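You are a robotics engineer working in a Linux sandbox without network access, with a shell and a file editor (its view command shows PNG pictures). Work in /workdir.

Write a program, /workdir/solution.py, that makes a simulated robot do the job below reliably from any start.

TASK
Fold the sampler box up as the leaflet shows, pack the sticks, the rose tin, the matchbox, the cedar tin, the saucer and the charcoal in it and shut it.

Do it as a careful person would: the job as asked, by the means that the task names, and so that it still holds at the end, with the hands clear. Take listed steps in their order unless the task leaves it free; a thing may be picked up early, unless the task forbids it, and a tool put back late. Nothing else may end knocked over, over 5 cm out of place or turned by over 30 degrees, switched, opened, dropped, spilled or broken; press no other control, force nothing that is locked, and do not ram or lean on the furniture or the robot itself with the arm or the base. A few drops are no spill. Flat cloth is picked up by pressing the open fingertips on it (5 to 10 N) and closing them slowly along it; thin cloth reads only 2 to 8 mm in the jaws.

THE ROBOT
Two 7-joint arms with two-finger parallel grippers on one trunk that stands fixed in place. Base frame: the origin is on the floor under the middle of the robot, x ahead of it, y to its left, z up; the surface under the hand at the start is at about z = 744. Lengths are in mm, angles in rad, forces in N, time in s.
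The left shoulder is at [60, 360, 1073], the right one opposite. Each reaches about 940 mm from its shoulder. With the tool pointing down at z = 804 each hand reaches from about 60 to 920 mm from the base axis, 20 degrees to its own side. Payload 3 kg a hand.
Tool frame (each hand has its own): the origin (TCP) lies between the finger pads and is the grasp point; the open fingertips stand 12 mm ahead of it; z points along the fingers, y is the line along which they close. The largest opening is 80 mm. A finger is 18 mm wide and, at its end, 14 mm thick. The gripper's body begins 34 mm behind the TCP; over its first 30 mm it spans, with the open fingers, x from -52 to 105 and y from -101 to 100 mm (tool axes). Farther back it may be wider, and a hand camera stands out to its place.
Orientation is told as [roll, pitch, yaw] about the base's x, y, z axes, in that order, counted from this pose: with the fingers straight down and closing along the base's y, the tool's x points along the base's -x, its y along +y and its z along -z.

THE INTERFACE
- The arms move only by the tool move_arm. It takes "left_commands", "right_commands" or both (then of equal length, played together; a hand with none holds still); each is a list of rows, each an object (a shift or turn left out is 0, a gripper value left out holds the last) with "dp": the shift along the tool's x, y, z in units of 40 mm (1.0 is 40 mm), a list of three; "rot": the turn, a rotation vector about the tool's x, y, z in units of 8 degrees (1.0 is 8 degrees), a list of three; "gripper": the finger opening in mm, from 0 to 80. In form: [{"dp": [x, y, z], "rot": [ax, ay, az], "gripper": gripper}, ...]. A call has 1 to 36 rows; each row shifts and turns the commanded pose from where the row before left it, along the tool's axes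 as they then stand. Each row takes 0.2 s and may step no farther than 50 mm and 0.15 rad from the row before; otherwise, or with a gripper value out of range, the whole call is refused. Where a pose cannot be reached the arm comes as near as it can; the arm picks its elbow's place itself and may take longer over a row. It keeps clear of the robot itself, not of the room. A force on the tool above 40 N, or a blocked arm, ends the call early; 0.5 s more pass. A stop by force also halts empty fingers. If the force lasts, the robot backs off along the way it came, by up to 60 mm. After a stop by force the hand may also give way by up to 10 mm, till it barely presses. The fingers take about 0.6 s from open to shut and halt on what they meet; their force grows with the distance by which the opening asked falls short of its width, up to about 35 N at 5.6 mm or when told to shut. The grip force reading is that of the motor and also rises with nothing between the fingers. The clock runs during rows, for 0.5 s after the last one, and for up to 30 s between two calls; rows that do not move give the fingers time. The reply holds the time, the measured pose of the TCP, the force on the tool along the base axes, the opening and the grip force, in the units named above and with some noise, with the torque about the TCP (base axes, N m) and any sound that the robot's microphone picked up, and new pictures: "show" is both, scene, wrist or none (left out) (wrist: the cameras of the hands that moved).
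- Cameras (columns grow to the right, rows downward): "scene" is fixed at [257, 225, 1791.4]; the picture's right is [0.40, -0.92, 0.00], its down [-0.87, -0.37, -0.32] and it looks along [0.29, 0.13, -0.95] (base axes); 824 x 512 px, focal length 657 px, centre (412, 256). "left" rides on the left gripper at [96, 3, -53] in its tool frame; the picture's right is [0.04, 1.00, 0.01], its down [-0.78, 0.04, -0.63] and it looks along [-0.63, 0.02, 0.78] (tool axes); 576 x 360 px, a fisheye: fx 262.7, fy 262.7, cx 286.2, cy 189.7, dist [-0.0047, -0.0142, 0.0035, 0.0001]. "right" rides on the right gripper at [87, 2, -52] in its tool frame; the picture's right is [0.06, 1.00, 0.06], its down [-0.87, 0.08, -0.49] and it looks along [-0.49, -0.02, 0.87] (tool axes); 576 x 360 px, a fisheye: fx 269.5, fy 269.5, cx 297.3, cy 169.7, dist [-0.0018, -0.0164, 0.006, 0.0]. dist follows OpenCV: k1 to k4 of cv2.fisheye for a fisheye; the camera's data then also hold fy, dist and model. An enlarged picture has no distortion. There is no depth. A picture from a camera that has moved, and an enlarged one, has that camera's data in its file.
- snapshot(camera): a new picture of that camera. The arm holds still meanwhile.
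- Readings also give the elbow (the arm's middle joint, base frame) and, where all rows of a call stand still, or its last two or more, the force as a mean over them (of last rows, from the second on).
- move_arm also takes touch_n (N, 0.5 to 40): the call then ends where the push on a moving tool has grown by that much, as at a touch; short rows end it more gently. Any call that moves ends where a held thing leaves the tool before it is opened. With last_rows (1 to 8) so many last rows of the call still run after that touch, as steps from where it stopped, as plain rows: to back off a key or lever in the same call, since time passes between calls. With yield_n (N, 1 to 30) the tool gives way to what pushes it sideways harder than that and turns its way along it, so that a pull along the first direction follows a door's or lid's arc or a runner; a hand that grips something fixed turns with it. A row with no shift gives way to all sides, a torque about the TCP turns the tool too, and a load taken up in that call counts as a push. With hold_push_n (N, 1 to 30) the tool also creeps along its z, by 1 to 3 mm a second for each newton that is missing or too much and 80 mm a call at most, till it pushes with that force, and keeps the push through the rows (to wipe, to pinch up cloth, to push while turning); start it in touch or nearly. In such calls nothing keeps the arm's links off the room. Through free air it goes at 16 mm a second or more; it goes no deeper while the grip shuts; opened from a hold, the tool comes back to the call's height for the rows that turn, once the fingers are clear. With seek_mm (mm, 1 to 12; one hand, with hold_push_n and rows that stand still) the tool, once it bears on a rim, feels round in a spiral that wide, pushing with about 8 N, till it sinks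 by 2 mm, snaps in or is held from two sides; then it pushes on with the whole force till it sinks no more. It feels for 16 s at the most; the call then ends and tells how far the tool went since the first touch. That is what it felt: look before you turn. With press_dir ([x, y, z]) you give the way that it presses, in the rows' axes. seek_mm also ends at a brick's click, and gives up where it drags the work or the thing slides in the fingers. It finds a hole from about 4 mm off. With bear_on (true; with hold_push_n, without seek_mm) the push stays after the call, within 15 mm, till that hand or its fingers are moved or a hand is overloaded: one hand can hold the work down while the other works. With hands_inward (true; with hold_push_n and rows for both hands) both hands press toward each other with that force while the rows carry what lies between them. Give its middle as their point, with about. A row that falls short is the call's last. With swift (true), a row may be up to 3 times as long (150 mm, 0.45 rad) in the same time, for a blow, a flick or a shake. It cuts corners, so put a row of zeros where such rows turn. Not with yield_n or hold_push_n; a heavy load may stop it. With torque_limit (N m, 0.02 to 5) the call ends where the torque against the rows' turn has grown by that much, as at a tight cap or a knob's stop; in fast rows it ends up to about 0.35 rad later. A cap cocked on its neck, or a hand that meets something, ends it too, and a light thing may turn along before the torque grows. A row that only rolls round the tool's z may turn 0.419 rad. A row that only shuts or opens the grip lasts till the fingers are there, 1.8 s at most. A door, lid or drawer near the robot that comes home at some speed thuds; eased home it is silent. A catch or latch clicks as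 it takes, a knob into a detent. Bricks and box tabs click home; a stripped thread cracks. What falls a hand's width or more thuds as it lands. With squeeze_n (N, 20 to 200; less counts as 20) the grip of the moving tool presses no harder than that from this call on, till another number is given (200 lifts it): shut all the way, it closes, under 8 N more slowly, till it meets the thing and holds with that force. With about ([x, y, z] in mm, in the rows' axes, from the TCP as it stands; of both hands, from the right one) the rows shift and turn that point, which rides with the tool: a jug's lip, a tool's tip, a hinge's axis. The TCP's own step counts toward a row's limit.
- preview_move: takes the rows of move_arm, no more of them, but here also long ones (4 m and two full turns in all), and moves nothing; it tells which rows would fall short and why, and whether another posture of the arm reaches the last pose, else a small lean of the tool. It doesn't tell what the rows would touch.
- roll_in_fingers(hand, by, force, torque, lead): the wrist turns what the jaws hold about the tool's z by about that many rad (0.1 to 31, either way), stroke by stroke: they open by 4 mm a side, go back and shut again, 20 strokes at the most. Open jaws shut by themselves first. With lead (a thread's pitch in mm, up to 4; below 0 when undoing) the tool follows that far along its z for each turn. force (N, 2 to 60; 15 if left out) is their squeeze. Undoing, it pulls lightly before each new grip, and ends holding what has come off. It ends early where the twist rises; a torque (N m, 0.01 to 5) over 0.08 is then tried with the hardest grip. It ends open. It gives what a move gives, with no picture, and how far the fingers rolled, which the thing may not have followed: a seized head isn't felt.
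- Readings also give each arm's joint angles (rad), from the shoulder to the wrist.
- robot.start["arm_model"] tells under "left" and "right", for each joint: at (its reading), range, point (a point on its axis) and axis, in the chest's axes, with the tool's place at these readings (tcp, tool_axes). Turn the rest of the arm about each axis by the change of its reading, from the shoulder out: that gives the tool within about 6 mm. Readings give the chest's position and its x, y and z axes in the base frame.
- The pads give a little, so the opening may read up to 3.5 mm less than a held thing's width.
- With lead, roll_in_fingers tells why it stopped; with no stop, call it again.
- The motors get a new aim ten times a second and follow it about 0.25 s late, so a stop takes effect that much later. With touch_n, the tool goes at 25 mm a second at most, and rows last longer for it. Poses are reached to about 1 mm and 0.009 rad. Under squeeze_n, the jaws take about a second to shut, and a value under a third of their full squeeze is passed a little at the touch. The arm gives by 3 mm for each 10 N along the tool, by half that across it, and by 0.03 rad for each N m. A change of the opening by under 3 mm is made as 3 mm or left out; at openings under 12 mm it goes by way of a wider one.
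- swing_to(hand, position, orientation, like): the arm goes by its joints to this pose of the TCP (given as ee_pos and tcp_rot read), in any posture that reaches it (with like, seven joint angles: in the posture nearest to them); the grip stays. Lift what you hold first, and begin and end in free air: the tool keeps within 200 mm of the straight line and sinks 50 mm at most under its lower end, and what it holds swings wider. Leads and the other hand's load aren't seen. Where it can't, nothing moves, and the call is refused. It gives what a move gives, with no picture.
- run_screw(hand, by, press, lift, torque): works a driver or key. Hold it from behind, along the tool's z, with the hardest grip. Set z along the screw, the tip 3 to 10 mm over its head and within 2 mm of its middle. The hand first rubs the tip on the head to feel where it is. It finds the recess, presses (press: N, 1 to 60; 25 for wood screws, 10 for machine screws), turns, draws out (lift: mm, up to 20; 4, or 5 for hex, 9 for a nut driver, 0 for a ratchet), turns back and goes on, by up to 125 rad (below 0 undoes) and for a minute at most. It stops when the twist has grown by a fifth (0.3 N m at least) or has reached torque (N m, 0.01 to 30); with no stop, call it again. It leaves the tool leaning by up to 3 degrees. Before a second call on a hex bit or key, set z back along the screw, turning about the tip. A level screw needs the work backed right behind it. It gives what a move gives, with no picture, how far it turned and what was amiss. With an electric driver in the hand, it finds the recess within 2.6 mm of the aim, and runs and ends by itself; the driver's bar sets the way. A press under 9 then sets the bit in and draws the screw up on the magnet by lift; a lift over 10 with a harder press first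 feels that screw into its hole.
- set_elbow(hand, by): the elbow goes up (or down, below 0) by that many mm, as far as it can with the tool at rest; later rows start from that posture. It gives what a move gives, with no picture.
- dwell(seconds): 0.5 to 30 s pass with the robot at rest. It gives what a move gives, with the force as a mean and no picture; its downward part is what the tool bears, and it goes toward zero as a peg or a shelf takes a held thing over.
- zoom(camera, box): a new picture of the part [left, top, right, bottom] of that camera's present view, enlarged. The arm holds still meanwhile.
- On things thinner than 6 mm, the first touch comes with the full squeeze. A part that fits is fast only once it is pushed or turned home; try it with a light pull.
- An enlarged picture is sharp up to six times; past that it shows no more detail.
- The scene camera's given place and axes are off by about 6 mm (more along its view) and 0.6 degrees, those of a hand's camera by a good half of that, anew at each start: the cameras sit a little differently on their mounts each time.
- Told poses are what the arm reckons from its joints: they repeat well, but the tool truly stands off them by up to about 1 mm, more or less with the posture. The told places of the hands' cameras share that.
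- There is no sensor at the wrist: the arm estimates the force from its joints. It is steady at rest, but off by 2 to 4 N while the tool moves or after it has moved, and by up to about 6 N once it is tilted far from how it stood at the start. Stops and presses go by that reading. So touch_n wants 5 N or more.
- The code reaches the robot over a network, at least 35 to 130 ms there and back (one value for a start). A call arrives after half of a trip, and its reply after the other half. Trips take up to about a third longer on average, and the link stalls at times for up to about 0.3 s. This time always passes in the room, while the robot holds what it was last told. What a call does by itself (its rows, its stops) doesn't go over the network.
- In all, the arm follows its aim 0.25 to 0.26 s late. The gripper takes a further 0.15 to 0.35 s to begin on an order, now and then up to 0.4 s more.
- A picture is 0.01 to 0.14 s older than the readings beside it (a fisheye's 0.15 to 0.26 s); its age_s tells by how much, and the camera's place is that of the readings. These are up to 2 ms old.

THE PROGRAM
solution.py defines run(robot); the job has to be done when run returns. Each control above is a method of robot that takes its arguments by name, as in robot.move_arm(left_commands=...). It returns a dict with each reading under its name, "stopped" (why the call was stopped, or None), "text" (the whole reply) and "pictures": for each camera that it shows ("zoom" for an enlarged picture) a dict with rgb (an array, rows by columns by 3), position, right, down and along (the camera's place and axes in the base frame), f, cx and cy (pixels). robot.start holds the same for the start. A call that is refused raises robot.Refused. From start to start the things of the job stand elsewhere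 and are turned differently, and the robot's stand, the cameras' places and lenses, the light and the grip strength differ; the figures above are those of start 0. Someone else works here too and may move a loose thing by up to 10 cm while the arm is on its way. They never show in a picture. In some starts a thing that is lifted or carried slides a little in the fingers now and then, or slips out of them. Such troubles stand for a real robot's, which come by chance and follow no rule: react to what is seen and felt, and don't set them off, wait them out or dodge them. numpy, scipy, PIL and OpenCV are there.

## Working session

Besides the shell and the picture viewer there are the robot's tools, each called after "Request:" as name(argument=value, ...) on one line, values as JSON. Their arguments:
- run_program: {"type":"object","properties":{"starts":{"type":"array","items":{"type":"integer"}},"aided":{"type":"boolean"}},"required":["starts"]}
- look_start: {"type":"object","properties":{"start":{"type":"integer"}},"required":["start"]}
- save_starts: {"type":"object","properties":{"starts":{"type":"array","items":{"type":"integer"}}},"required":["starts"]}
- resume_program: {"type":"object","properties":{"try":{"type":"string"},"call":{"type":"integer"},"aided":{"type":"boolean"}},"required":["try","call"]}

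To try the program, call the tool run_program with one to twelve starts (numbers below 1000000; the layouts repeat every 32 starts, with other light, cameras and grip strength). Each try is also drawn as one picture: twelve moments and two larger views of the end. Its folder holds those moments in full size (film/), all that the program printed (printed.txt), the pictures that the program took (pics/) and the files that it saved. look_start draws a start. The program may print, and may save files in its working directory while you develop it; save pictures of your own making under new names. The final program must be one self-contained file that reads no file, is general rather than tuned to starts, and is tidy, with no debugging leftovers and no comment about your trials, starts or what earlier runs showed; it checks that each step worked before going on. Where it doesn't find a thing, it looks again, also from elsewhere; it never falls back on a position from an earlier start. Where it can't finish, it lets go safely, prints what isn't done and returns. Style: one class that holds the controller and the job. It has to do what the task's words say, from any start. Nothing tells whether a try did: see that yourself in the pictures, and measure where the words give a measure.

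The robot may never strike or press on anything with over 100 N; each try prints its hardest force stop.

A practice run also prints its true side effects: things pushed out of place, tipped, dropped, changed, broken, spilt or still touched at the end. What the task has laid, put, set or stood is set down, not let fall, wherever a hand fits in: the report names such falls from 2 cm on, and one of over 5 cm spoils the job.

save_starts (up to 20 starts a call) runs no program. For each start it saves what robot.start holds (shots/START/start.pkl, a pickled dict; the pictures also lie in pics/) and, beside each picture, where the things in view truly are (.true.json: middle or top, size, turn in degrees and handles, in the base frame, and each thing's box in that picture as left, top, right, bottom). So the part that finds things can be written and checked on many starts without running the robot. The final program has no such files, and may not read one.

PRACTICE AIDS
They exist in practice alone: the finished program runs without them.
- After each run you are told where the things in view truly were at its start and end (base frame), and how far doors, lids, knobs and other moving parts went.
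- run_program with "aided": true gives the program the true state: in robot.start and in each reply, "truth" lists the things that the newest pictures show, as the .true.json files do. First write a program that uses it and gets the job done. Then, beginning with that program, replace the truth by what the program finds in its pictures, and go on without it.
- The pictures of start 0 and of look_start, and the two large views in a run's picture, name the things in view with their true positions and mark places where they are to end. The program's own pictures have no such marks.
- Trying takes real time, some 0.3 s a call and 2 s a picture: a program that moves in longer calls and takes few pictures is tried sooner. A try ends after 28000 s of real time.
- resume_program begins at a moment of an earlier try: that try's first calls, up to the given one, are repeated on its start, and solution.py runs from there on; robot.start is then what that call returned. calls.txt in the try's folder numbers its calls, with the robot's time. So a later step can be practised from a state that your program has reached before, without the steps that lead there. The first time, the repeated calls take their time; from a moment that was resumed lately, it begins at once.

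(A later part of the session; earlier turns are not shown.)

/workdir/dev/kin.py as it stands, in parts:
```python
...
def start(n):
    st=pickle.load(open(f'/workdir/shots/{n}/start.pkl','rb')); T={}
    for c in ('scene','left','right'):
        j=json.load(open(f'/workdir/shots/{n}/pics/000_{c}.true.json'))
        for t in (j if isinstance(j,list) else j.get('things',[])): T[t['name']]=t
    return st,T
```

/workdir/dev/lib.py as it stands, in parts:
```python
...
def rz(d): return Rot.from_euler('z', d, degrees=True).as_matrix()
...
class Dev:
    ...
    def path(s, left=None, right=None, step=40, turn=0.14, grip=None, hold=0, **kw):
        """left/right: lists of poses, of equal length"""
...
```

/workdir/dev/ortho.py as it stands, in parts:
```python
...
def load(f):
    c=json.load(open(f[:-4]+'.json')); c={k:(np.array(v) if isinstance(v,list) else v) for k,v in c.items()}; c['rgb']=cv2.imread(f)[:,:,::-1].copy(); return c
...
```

View /workdir/out/a.png

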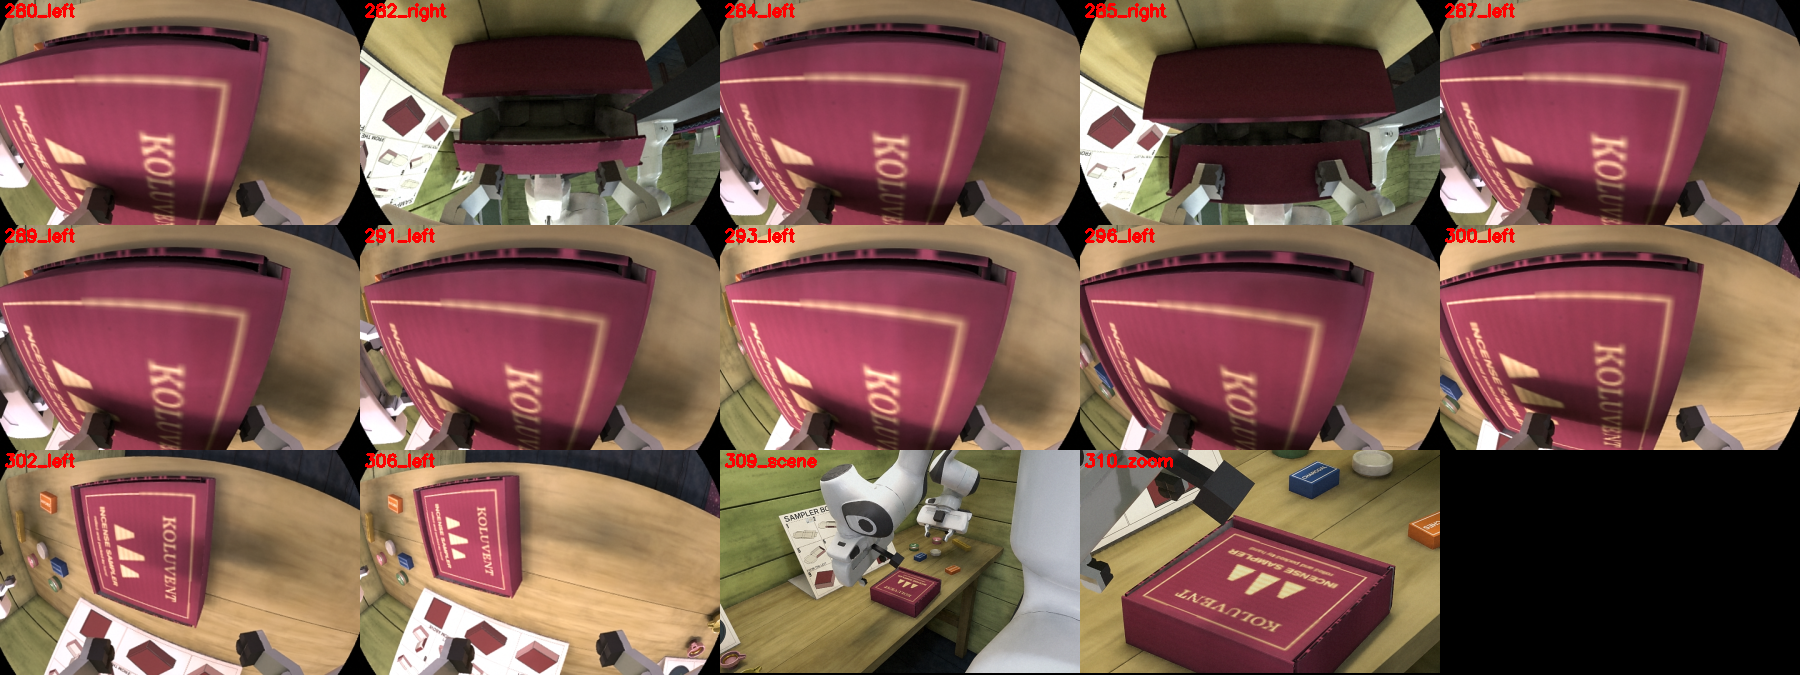

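```bash
cd /workdir
cat dev/pack.py; python3 - <<'EOF'
import sys; sys.path.insert(0,'dev')
from kin import *
for n in range(32):
    st,T=start(n); b=T['sampler box']; c=st['pictures']['scene']
    lf=T.get('box leaflet')
    B=rz(b['yaw']); O=np.array(b['centre'])
    it=' '.join('%s(%d,%d)'%(k[:2],*(B.T@(np.array(T[k]['centre'])-O))[:2]) if k in T else '%s(?)'%k[:2] for k in ('sticks','rose tin','matchbox','cedar tin','saucer','charcoal'))
    print(n,'box',b['centre'][:2],b['yaw'],'leaf',None if not lf else ((B.T@(np.array(lf['centre'])-O))[:2].round().tolist(),lf['yaw']+90),'cam',np.array(c['position']).round().tolist(),round(c['f']),it)
EOF
```

```text
import numpy as np, sys, time
from scipy.optimize import minimize
# name, half length (across the jaws' x), half width (closing), round
IT=[('sticks',57.5,13,0),('rose',24,24,1),('match',26.5,18,0),('cedar',24,24,1),('saucer',24,24,1),('char',26,17,0)]
def rect(c,a,hl,hw):
    u=np.array([np.cos(a),np.sin(a)]); v=np.array([-u[1],u[0]]); return ('r',c,u,v,hl,hw)
def ext(s,d): return s[4]*abs(s[2]@d)+s[5]*abs(s[3]@d) if s[0]=='r' else s[2]
def dist(a,b):
    if a[0]=='c' and b[0]=='c': return np.hypot(*(a[1]-b[1]))-a[2]-b[2]
    if a[0]=='c': a,b=b,a
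    d=b[1]-a[1]
    if b[0]=='c':
        q=np.array([abs(d@a[2])-a[4],abs(d@a[3])-a[5]]); return np.hypot(*np.maximum(q,0))+min(q.max(),0)-b[2]
    return max(abs(d@n)-ext(a,n)-ext(b,n) for n in (a[2],a[3],b[2],b[3]))
EX,EY=np.eye(2)
def cons(x,order):
    g=[];S=[]
    for i in order:
        n,hl,hw,r=IT[i]; c=x[3*i:3*i+2]; a=x[3*i+2]/30
        s=('c',c,hl) if r else rect(c,a,hl,hw); v=np.array([-np.sin(a),np.cos(a)])
        g+=[79-c[0]-ext(s,EX),79+c[0]-ext(s,EX),77-c[1]-ext(s,EY),c[1]+70-ext(s,EY)]
        F=[rect(c+k*v*(hw+9.5),a,9,7) for k in (-1,1)]
        for k in (-1,1):
            f=rect(c+k*v*(hw+15.5),a,10,13); g+=[87-abs(f[1][0])-ext(f,EX),f[1][1]+80-ext(f,EY)]
            g+=[dist(f,rect(np.array([m*60,95.]),0,35,13))+2 for m in (-1,1)]
        for o in S: g+=[dist(s,o)]+[dist(f,o)+2 for f in F]
        S.append(s)
    return np.array(g)-x[-1]
rng=np.random.default_rng(int(sys.argv[1])); best=-9; t=time.time(); order=list(range(6))
while time.time()-t<240:
    x=np.r_[np.c_[rng.uniform(-50,50,(6,2)),rng.uniform(0,94,6)].ravel(),-5]
    x[:3]=[(0,55,0),(0,-40,0),(0,0,0),(0,0,47),(45,0,47)][rng.integers(5)]
    r=minimize(lambda x:-x[-1],x,jac=lambda x:-np.eye(19)[-1],constraints=dict(type='ineq',fun=cons,args=(order,)),method='SLSQP',options=dict(maxiter=70))
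    m=cons(r.x,order).min()+r.x[-1]
    if m>best-0.3: best=max(best,m); print('%.1f'%m,[(IT[i][0],round(r.x[3*i]),round(r.x[3*i+1]),round(np.degrees(r.x[3*i+2]/30)%180)) for i in order],flush=True)
0 box [468.0, 395.0] 27.0 leaf None cam [257.0, 225.0, 1791.0] 657 st(85,-298) ro(61,-232) ma(186,-418) ce(253,-250) sa(-16,-270) ch(65,-392)
1 box [647.0, -2.0] 7.0 leaf None cam [268.0, 622.0, 1376.0] 534 st(-90,-384) ro(13,-257) ma(89,-264) ce(232,-258) sa(132,-326) ch(-50,-239)
2 box [520.0, 186.0] 21.0 leaf None cam [142.0, 825.0, 1374.0] 495 st(-121,-418) ro(68,-381) ma(-29,-356) ce(-129,-243) sa(-169,-508) ch(198,-423)
3 box [411.0, 17.0] -2.0 leaf ([279.0, -61.0], -8.0) cam [280.0, 676.0, 1435.0] 492 st(41,-340) ro(225,-452) ma(236,-359) ce(-81,-338) sa(-106,-272) ch(149,-333)
4 box [675.0, 105.0] 28.0 leaf None cam [275.0, 626.0, 1470.0] 476 st(-131,-285) ro(44,-332) ma(-94,-454) ce(14,-405) sa(-147,-212) ch(-24,-256)
5 box [628.0, -4.0] 7.0 leaf None cam [62.0, 584.0, 1217.0] 626 st(-62,-401) ro(229,-281) ma(185,-390) ce(41,-235) sa(-75,-294) ch(2,-398)
6 box [524.0, -10.0] 2.0 leaf ([272.0, -105.0], -8.0) cam [180.0, 900.0, 1714.0] 703 st(-58,-466) ro(124,-413) ma(-10,-386) ce(-178,-528) sa(120,-504) ch(-74,-343)
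7 box [612.0, 166.0] 9.0 leaf ([289.0, 10.0], 9.0) cam [-119.0, 1145.0, 1232.0] 703 st(-104,-250) ro(114,-370) ma(236,-417) ce(-1,-450) sa(-11,-249) ch(58,-265)
8 box [533.0, 7.0] 16.0 leaf None cam [46.0, 579.0, 1368.0] 497 st(-127,-403) ro(47,-243) ma(3,-329) ce(-31,-236) sa(198,-334) ch(176,-457)
9 box [525.0, -27.0] 8.0 leaf None cam [352.0, 628.0, 1500.0] 504 st(-159,-267) ro(86,-293) ma(-41,-253) ce(-80,-397) sa(-11,-335) ch(25,-432)
10 box [425.0, -36.0] -13.0 leaf ([306.0, 10.0], -10.0) cam [210.0, 581.0, 1507.0] 657 st(113,-395) ro(304,-285) ma(-9,-310) ce(295,-376) sa(-28,-405) ch(198,-313)
11 box [621.0, -12.0] -3.0 leaf None cam [23.0, 1001.0, 2017.0] 703 st(172,-202) ro(313,-226) ma(214,-253) ce(13,-246) sa(287,-336) ch(98,-400)
12 box [597.0, -31.0] -24.0 leaf None cam [492.0, 706.0, 1417.0] 553 st(291,-399) ro(148,-191) ma(56,-280) ce(56,-382) sa(132,-375) ch(283,-252)
13 box [523.0, 68.0] 6.0 leaf ([254.0, -10.0], 4.0) cam [5.0, 619.0, 1381.0] 587 st(-14,-304) ro(-94,-302) ma(212,-309) ce(47,-361) sa(-8,-425) ch(164,-407)
14 box [650.0, 23.0] 9.0 leaf None cam [211.0, 781.0, 1760.0] 686 st(-88,-337) ro(65,-301) ma(38,-397) ce(151,-320) sa(-136,-242) ch(-60,-219)
15 box [522.0, 9.0] 12.0 leaf ([308.0, 3.0], 4.0) cam [16.0, 1069.0, 1165.0] 703 st(-55,-392) ro(147,-329) ma(240,-345) ce(75,-368) sa(-65,-232) ch(73,-252)
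16 box [550.0, 19.0] 18.0 leaf ([292.0, 11.0], 10.0) cam [190.0, 728.0, 1350.0] 553 st(16,-278) ro(88,-417) ma(273,-343) ce(-143,-391) sa(119,-292) ch(60,-217)
17 box [525.0, 165.0] 2.0 leaf ([276.0, -37.0], 4.0) cam [240.0, 700.0, 1560.0] 565 st(95,-248) ro(10,-357) ma(177,-513) ce(-40,-310) sa(77,-448) ch(271,-396)
18 box [435.0, 102.0] 7.0 leaf None cam [52.0, 727.0, 1360.0] 550 st(31,-294) ro(181,-237) ma(-56,-258) ce(9,-422) sa(97,-414) ch(192,-383)
19 box [532.0, -71.0] -15.0 leaf None cam [81.0, 581.0, 1270.0] 612 st(98,-483) ro(207,-429) ma(-33,-258) ce(224,-287) sa(120,-324) ch(132,-239)
20 box [561.0, 38.0] 13.0 leaf None cam [33.0, 1019.0, 1547.0] 703 st(-154,-346) ro(38,-443) ma(0,-226) ce(-126,-213) sa(58,-336) ch(-65,-423)
21 box [635.0, -20.0] -4.0 leaf None cam [513.0, 681.0, 1390.0] 490 st(-57,-393) ro(76,-418) ma(-120,-461) ce(99,-319) sa(-50,-284) ch(232,-404)
22 box [486.0, 349.0] 44.0 leaf None cam [39.0, 544.0, 1658.0] 444 st(-98,-329) ro(205,-369) ma(25,-418) ce(-185,-308) sa(112,-302) ch(15,-272)
23 box [512.0, 172.0] -3.0 leaf ([283.0, 8.0], 7.0) cam [172.0, 766.0, 1469.0] 497 st(-13,-360) ro(82,-357) ma(134,-222) ce(355,-332) sa(261,-383) ch(53,-483)
24 box [533.0, 57.0] 30.0 leaf ([248.0, -107.0], 5.0) cam [221.0, 638.0, 1495.0] 486 st(-176,-277) ro(-250,-332) ma(-93,-225) ce(4,-387) sa(-167,-198) ch(7,-293)
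25 box [427.0, 85.0] -4.0 leaf None cam [197.0, 644.0, 1532.0] 507 st(1,-482) ro(101,-309) ma(-38,-286) ce(195,-411) sa(250,-305) ch(109,-439)
26 box [436.0, 41.0] 2.0 leaf None cam [109.0, 680.0, 1407.0] 503 st(-66,-401) ro(60,-383) ma(20,-264) ce(110,-249) sa(148,-360) ch(-74,-247)
27 box [548.0, 6.0] -8.0 leaf ([275.0, -23.0], -9.0) cam [217.0, -320.0, 1761.0] 568 st(-79,-371) ro(-98,-224) ma(195,-416) ce(214,-323) sa(-16,-461) ch(86,-360)
28 box [526.0, 90.0] 30.0 leaf None cam [55.0, 605.0, 1431.0] 550 st(-163,-290) ro(13,-349) ma(111,-416) ce(-209,-355) sa(-143,-170) ch(-126,-460)
29 box [599.0, 104.0] 1.0 leaf ([242.0, -138.0], -9.0) cam [-56.0, 927.0, 1614.0] 703 st(-106,-424) ro(59,-352) ma(27,-264) ce(-7,-547) sa(53,-432) ch(-5,-391)
30 box [453.0, 62.0] -5.0 leaf ([304.0, -28.0], -6.0) cam [35.0, 995.0, 1516.0] 703 st(124,-350) ro(-8,-437) ma(326,-368) ce(-12,-285) sa(91,-473) ch(168,-462)
31 box [558.0, 35.0] 5.0 leaf ([284.0, 13.0], 6.0) cam [152.0, 16.0, 2108.0] 703 st(122,-478) ro(113,-298) ma(20,-422) ce(251,-249) sa(16,-273) ch(223,-386)
```

```bash
cd /workdir && python3 - <<'EOF'
import cv2,numpy as np,pickle
ims=[]
for n in range(32):
    st=pickle.load(open(f'shots/{n}/start.pkl','rb')); im=cv2.resize(np.array(st['pictures']['scene']['rgb'])[:,:,::-1],(330,205),interpolation=cv2.INTER_AREA); cv2.putText(im,str(n),(4,18),0,.6,(0,0,255),2); ims.append(im)
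ims+=[ims[0]*0]*4
cv2.imwrite('out/a.png',np.vstack([np.hstack(ims[i:i+6]) for i in range(0,36,6)]))
EOF
```

```text
(no output)
```

View /workdir/out/a.png

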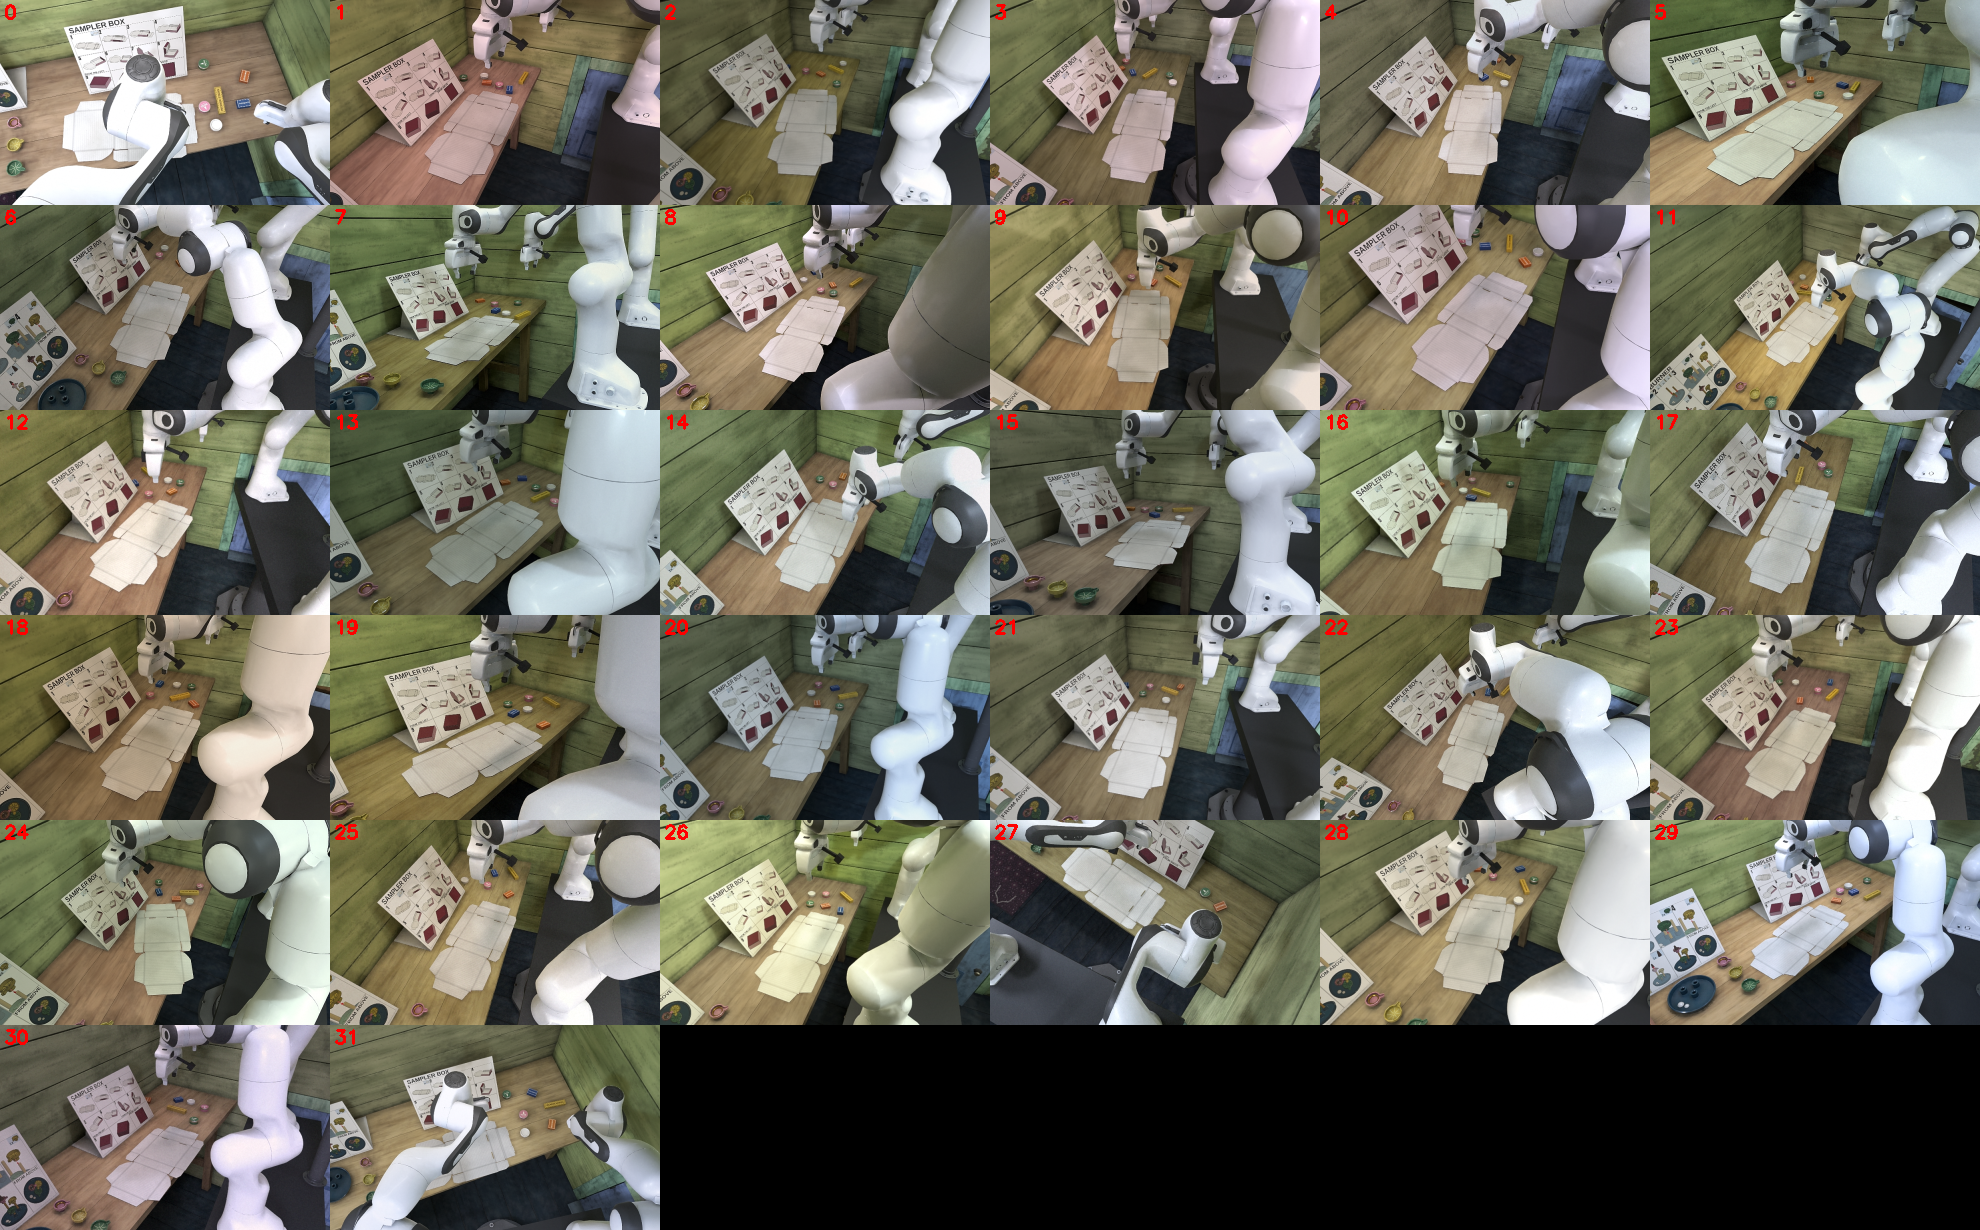

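```bash
cd /workdir; ls; ls dev; wc -l dev/*.py
```

```text
__pycache__
dev
out
pics
runs
shots
solution.py
start0
e1.py
e10.py
e11.py
e12.py
e2.py
e3.py
e4.py
e5.py
e6.py
e7.py
e8.py
e9.py
f.py
j1.py
j2.py
j3.py
kin.py
lib.py
lid1.py
lid2.py
lid3.py
m.py
mk
mont.py
ortho.py
pack.py
s
show
tile.py
   17 dev/e1.py
   12 dev/e10.py
   18 dev/e11.py
    7 dev/e12.py
   34 dev/e2.py
   28 dev/e3.py
   33 dev/e4.py
   19 dev/e5.py
   24 dev/e6.py
   23 dev/e7.py
   32 dev/e8.py
   25 dev/e9.py
  127 dev/f.py
   23 dev/j1.py
   27 dev/j2.py
   12 dev/j3.py
   43 dev/kin.py
  156 dev/lib.py
   22 dev/lid1.py
   26 dev/lid2.py
   17 dev/lid3.py
   17 dev/m.py
   12 dev/mont.py
   23 dev/ortho.py
   35 dev/pack.py
   13 dev/tile.py
  825 total
```

```bash
cd /workdir; cat dev/lib.py; cat dev/mk; cat dev/show; cat dev/s
```

```text
import json, pickle, math
import numpy as np, cv2
from scipy.spatial.transform import Rotation as Rot, Slerp
np.set_printoptions(suppress=True, precision=1, linewidth=200)
R0 = np.diag([-1.0, 1.0, -1.0])
def rx(d): return Rot.from_euler('x', d, degrees=True).as_matrix()
def ry(d): return Rot.from_euler('y', d, degrees=True).as_matrix()
def rz(d): return Rot.from_euler('z', d, degrees=True).as_matrix()
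def V(*a): return np.array(a, float)
SHORT={'left side':'LS','right side':'RS','left front ear':'LFE','right front ear':'RFE','front wall':'FW','wall top':'WT','inner wall':'IW','left back ear':'LBE','right back ear':'RBE','back wall':'BW','lid':'LID','left lid wing':'LW','right lid wing':'RW','lid flap':'FLAP'}
class Abort(Exception): pass
STATE=None
class Counted:
    def __init__(s,robot,n): s._r=robot; s.n=n; s.start=robot.start; s.Refused=robot.Refused; s.before=None
    def __getattr__(s,k):
        f=getattr(s._r,k)
        def g(**kw):
            if s.before: s.before()
            s.n+=1
            return f(**kw)
        return g
def run(robot):
    st=pickle.loads(STATE) if STATE else None
    robot=Counted(robot,st['n'] if st else 0)
    d=Dev(robot); states={}
    if st: d.cmd=st['cmd']; d.O=st['O']; d.B=st['B']
    def save(): states[robot.n]=dict(n=robot.n,cmd=dict(d.cmd),O=getattr(d,'O',None),B=getattr(d,'B',None))
    robot.before=save
    try: main(d,robot)
    except Abort:
        d.rep('ABORT'); d.joints('left'); d.joints('right'); d.zoom((0,0,30),220)
    finally:
        save(); pickle.dump(states,open('states.pkl','wb'))
class Dev:
    def __init__(s, robot):
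        s.robot = robot; s.last = robot.start; s.truth={}
        s.cmd = {h: s.meas(h) for h in ('left', 'right')}
        s.take(robot.start)
        s.log=open('log.txt','w')
    def p(s,*a):
        print(*a,file=s.log,flush=True)
    def take(s, r):
        if 'left_ee_pos' in r: s.last = r
        s.seen=[]
        for t in r.get('truth') or []:
            s.truth[t['name']] = t; s.seen.append(t['name'])
    def frame_truth(s):
        b = s.truth['sampler box']
        s.set_frame(b['centre'][0], b['centre'][1], b['foot_top_z'][0], b['yaw'])
    def frame_fit(s):
        M={'':(0,0),' left side':(-86.5,0),' right side':(86.5,0),' front wall':(0,-86.5),' back wall':(0,86.5)}
        flat=lambda n: 'sampler box '+n in s.seen and abs(s.truth.get('sampler box '+n,{}).get('now',0))<4
        if flat('back wall'):
            M[' lid']=(0,135.5)
            if flat('lid'): M.update({' lid flap':(0,299.3),' left lid wing':(-82.2,217.4),' right lid wing':(82.2,217.4)})
        if flat('front wall'): M.update({' wall top':(0,-135.6),' inner wall':(0,-142.5)})
        for n,g in (('left',-1),('right',1)):
            if 'sampler box %s side'%n in s.seen:
                x=g*(86.5+25.2*math.cos(math.radians(s.truth['sampler box %s side'%n]['now'])))
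                M.update({' %s front ear'%n:(x,-83.2),' %s back ear'%n:(x,83.2)})
        A=[];Bq=[]
        for n,p in M.items():
            if 'sampler box'+n in s.seen:
                t=s.truth['sampler box'+n]; A.append(p); Bq.append(t.get('pivot',t['centre'])[:2])
        if len(A)<3:
            if A: s.O=V(*(np.mean(Bq,0)-s.B[:2,:2]@np.mean(A,0)),s.O[2])
            return
        A=np.array(A,float);Bq=np.array(Bq); a=A-A.mean(0); b=Bq-Bq.mean(0)
        yaw=math.degrees(math.atan2((a[:,0]*b[:,1]-a[:,1]*b[:,0]).sum(),(a*b).sum()))
        o=Bq.mean(0)-rz(yaw)[:2,:2]@A.mean(0); s.set_frame(o[0],o[1],s.O[2],yaw)
    def set_frame(s,x,y,z,yaw):
        s.O = V(x,y,z); s.B = rz(yaw)
    def meas(s, h):
        return V(*s.last[h + '_ee_pos']), Rot.from_euler('xyz', s.last[h + '_tcp_rot']).as_matrix() @ R0
    def pose(s, p, R=np.eye(3), at=(0,0,12)):
        """box-frame point p for tool point `at`; R turns the down-pointing tool in box axes"""
        W = s.B @ R @ R0
        return s.O + s.B @ V(*p) - W @ V(*at), W
    def tip(s,h,at=(0,0,12)):
        p,R=s.meas(h); return s.B.T@(p+R@V(*at)-s.O)
    def force(s,h): return s.B.T@V(*s.last[h+'_wrist_force'])
    def path(s, left=None, right=None, step=40, turn=0.14, grip=None, hold=0, **kw):
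        """left/right: lists of poses, of equal length"""
        ways = {h: w for h, w in (('left', left), ('right', right)) if w is not None}
        seq = {h: [] for h in ways}
        cur = {h: s.cmd[h] for h in ways}
        for i in range(len(next(iter(ways.values())))):
            n = 1
            for h, w in ways.items():
                n = max(n, math.ceil(np.linalg.norm(w[i][0] - cur[h][0]) / step), math.ceil(Rot.from_matrix(cur[h][1].T @ w[i][1]).magnitude() / turn))
            for h, w in ways.items():
                rv = Rot.from_matrix(cur[h][1].T @ w[i][1]).as_rotvec()
                for k in range(1, n + 1):
                    seq[h].append((cur[h][0] + (w[i][0] - cur[h][0]) * k / n, cur[h][1] @ Rot.from_rotvec(rv * k / n).as_matrix())+((w[i][2] if len(cur[h])<3 else cur[h][2]+(w[i][2]-cur[h][2])*k/n,) if len(w[i])>2 else ()))
                cur[h] = w[i]
        for h in ways: seq[h] += [seq[h][-1]] * hold
        N = len(next(iter(seq.values())))
        for a in range(0, N, 36):
            args = {}
            for h in ways:
                rows = []; p, R = s.cmd[h]
                for q, Q, *gg in seq[h][a:a + 36]:
                    row = {'dp': (R.T @ (q - p) / 40).tolist(), 'rot': (Rot.from_matrix(R.T @ Q).as_rotvec() / math.radians(8)).tolist()}
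                    g = grip.get(h) if isinstance(grip, dict) else grip
                    if gg: g=float(gg[0])
                    if g is not None: row['gripper'] = g
                    rows.append(row); p, R = q, Q
                args[h + '_commands'] = rows; s.cmd[h] = (p, R)
            r = s.robot.move_arm(**args, **kw); s.take(r)
            extra=[l for l in r['text'].split('\n') if not l.startswith(('time','left_','right_','chest','left joints','right joints','stops so far','stopped in'))]
            if extra: s.p('   note:',extra)
            for h in ways:
                if h+' hand out of reach' in r['text']: s.cmd[h]=s.meas(h)
            if r['stopped']:
                s.p('   stopped:', r['stopped'])
                for h in ways: s.cmd[h] = s.meas(h)
                if 'left the tool' in r['stopped']: return s.path(**{h:w[-1:] for h,w in ways.items()},step=step,turn=turn,grip=grip,hold=hold,**kw)
                if 'touch_n' not in kw: raise Abort()
                break
            if 'out of reach' in r['text']: raise Abort()
        return r
    def preview(s, **ways):
        args={}
        for h,w in ways.items():
            rows=[]; p,R=s.cmd[h]
            for q,Q in w:
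                rows.append({'dp': (R.T @ (q - p) / 40).tolist(), 'rot': (Rot.from_matrix(R.T @ Q).as_rotvec() / math.radians(8)).tolist()}); p,R=q,Q
            args[h+'_commands']=rows
        return s.robot.preview_move(**args)
    def mark(s,tag=''): s.take(s.robot.dwell(seconds=0.5)); s.p('MARK',tag,s.robot.n)
    def joints(s,h): s.p('   q',h[0],s.last[h+'_joint angles'])
    def go(s, h, *poses, **kw): return s.path(**{h: list(poses)}, **kw)
    def rep(s,tag='',hs='lr',at=(0,0,12)):
        f=lambda v:'['+' '.join('%.1f'%x for x in v)+']'
        s.p(tag,*[f"{h[0]}:{f(s.tip(h,at))} e{f(s.B.T@(s.meas(h)[0]-s.cmd[h][0]))} F{f(s.force(h))} w{s.last[h+'_grip_width']}" for h in ('left','right') if h[0] in hs])
    def px(s,cam,P):
        d=V(*P)-cam['position']; z=d@cam['along']
        return cam['cx']+cam['f']*(d@cam['right'])/z, cam['cy']+cam['f']*(d@cam['down'])/z
    def zoom(s,p=(0,0,20),half=200,tag=''):
        if not hasattr(s,'scene'):
            s.scene=(s.robot.start.get('pictures') or {}).get('scene') or s.robot.snapshot(camera='scene')['pictures']['scene']
        P=s.O+s.B@V(*p); u,v=s.px(s.scene,P); k=half*s.scene['f']/np.linalg.norm(P-s.scene['position'])
        r=s.robot.zoom(camera='scene',box=[max(0,int(u-k)),max(0,int(v-k*.62)),min(824,int(u+k)),min(512,int(v+k*.62))]); s.take(r); s.angles(tag)
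        return r
    def snap(s,c,tag=''):
        r=s.robot.snapshot(camera=c); s.take(r); s.angles(tag); return r['pictures'][c]
    def angles(s,tag=''):
        o=[]
        for n in s.seen:
            t=s.truth[n]
            if 'now' in t and abs(t['now'])>=0.5: o.append('%s=%.0f'%(SHORT.get(n[12:],n[12:]),t['now']))
            if n=='sampler box': o.append('box%s yaw%s tilt%s'%(s.B.T@(V(*t['centre'])-s.O),t['yaw'],t['tilt']))
        s.p('   >>',tag,' '.join(sorted(o)))
cs=lambda a:(math.cos(math.radians(a)),math.sin(math.radians(a)))
def swing(d,h,pose,like):
    r=d.robot.swing_to(hand=h,position=pose[0].tolist(),orientation=Rot.from_matrix(pose[1]@R0).as_euler('xyz').tolist(),like=like); d.take(r); d.cmd[h]=pose; d.rep('swing'); d.joints(h)
#!/bin/bash
# mk exp.py [try call]
cd /workdir; cat dev/lib.py dev/f.py "$1" > solution.py
if [ -n "$2" ]; then python3 -c "
import pickle
print('STATE=',repr(pickle.dumps(dict(pickle.load(open('runs/$2/states.pkl','rb'))[$3-1],n=$3))))" >> solution.py; fi
python3 -m py_compile solution.py
#!/bin/bash
# show [cols] : log of last run, tile its pictures
cd /workdir; D=$(ls -d runs/* | tail -1); echo $D; cut -c1-${CUT:-220} $D/log.txt | tail -${N:-80}; tail -5 $D/printed.txt | cut -c1-300
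F=$(ls $D/pics/*.png | grep -v /000_ | tail -${P:-12}); [ -n "$F" ] && W=${W:-620} dev/tile.py out/a.png ${1:-3} $F
#!/bin/bash
/workdir/dev/show "$@" | sed -E "s/ (${HIDE:-FW|IW|WT|LFE|RFE|LS|RS})=-?[0-9]+//g"
```

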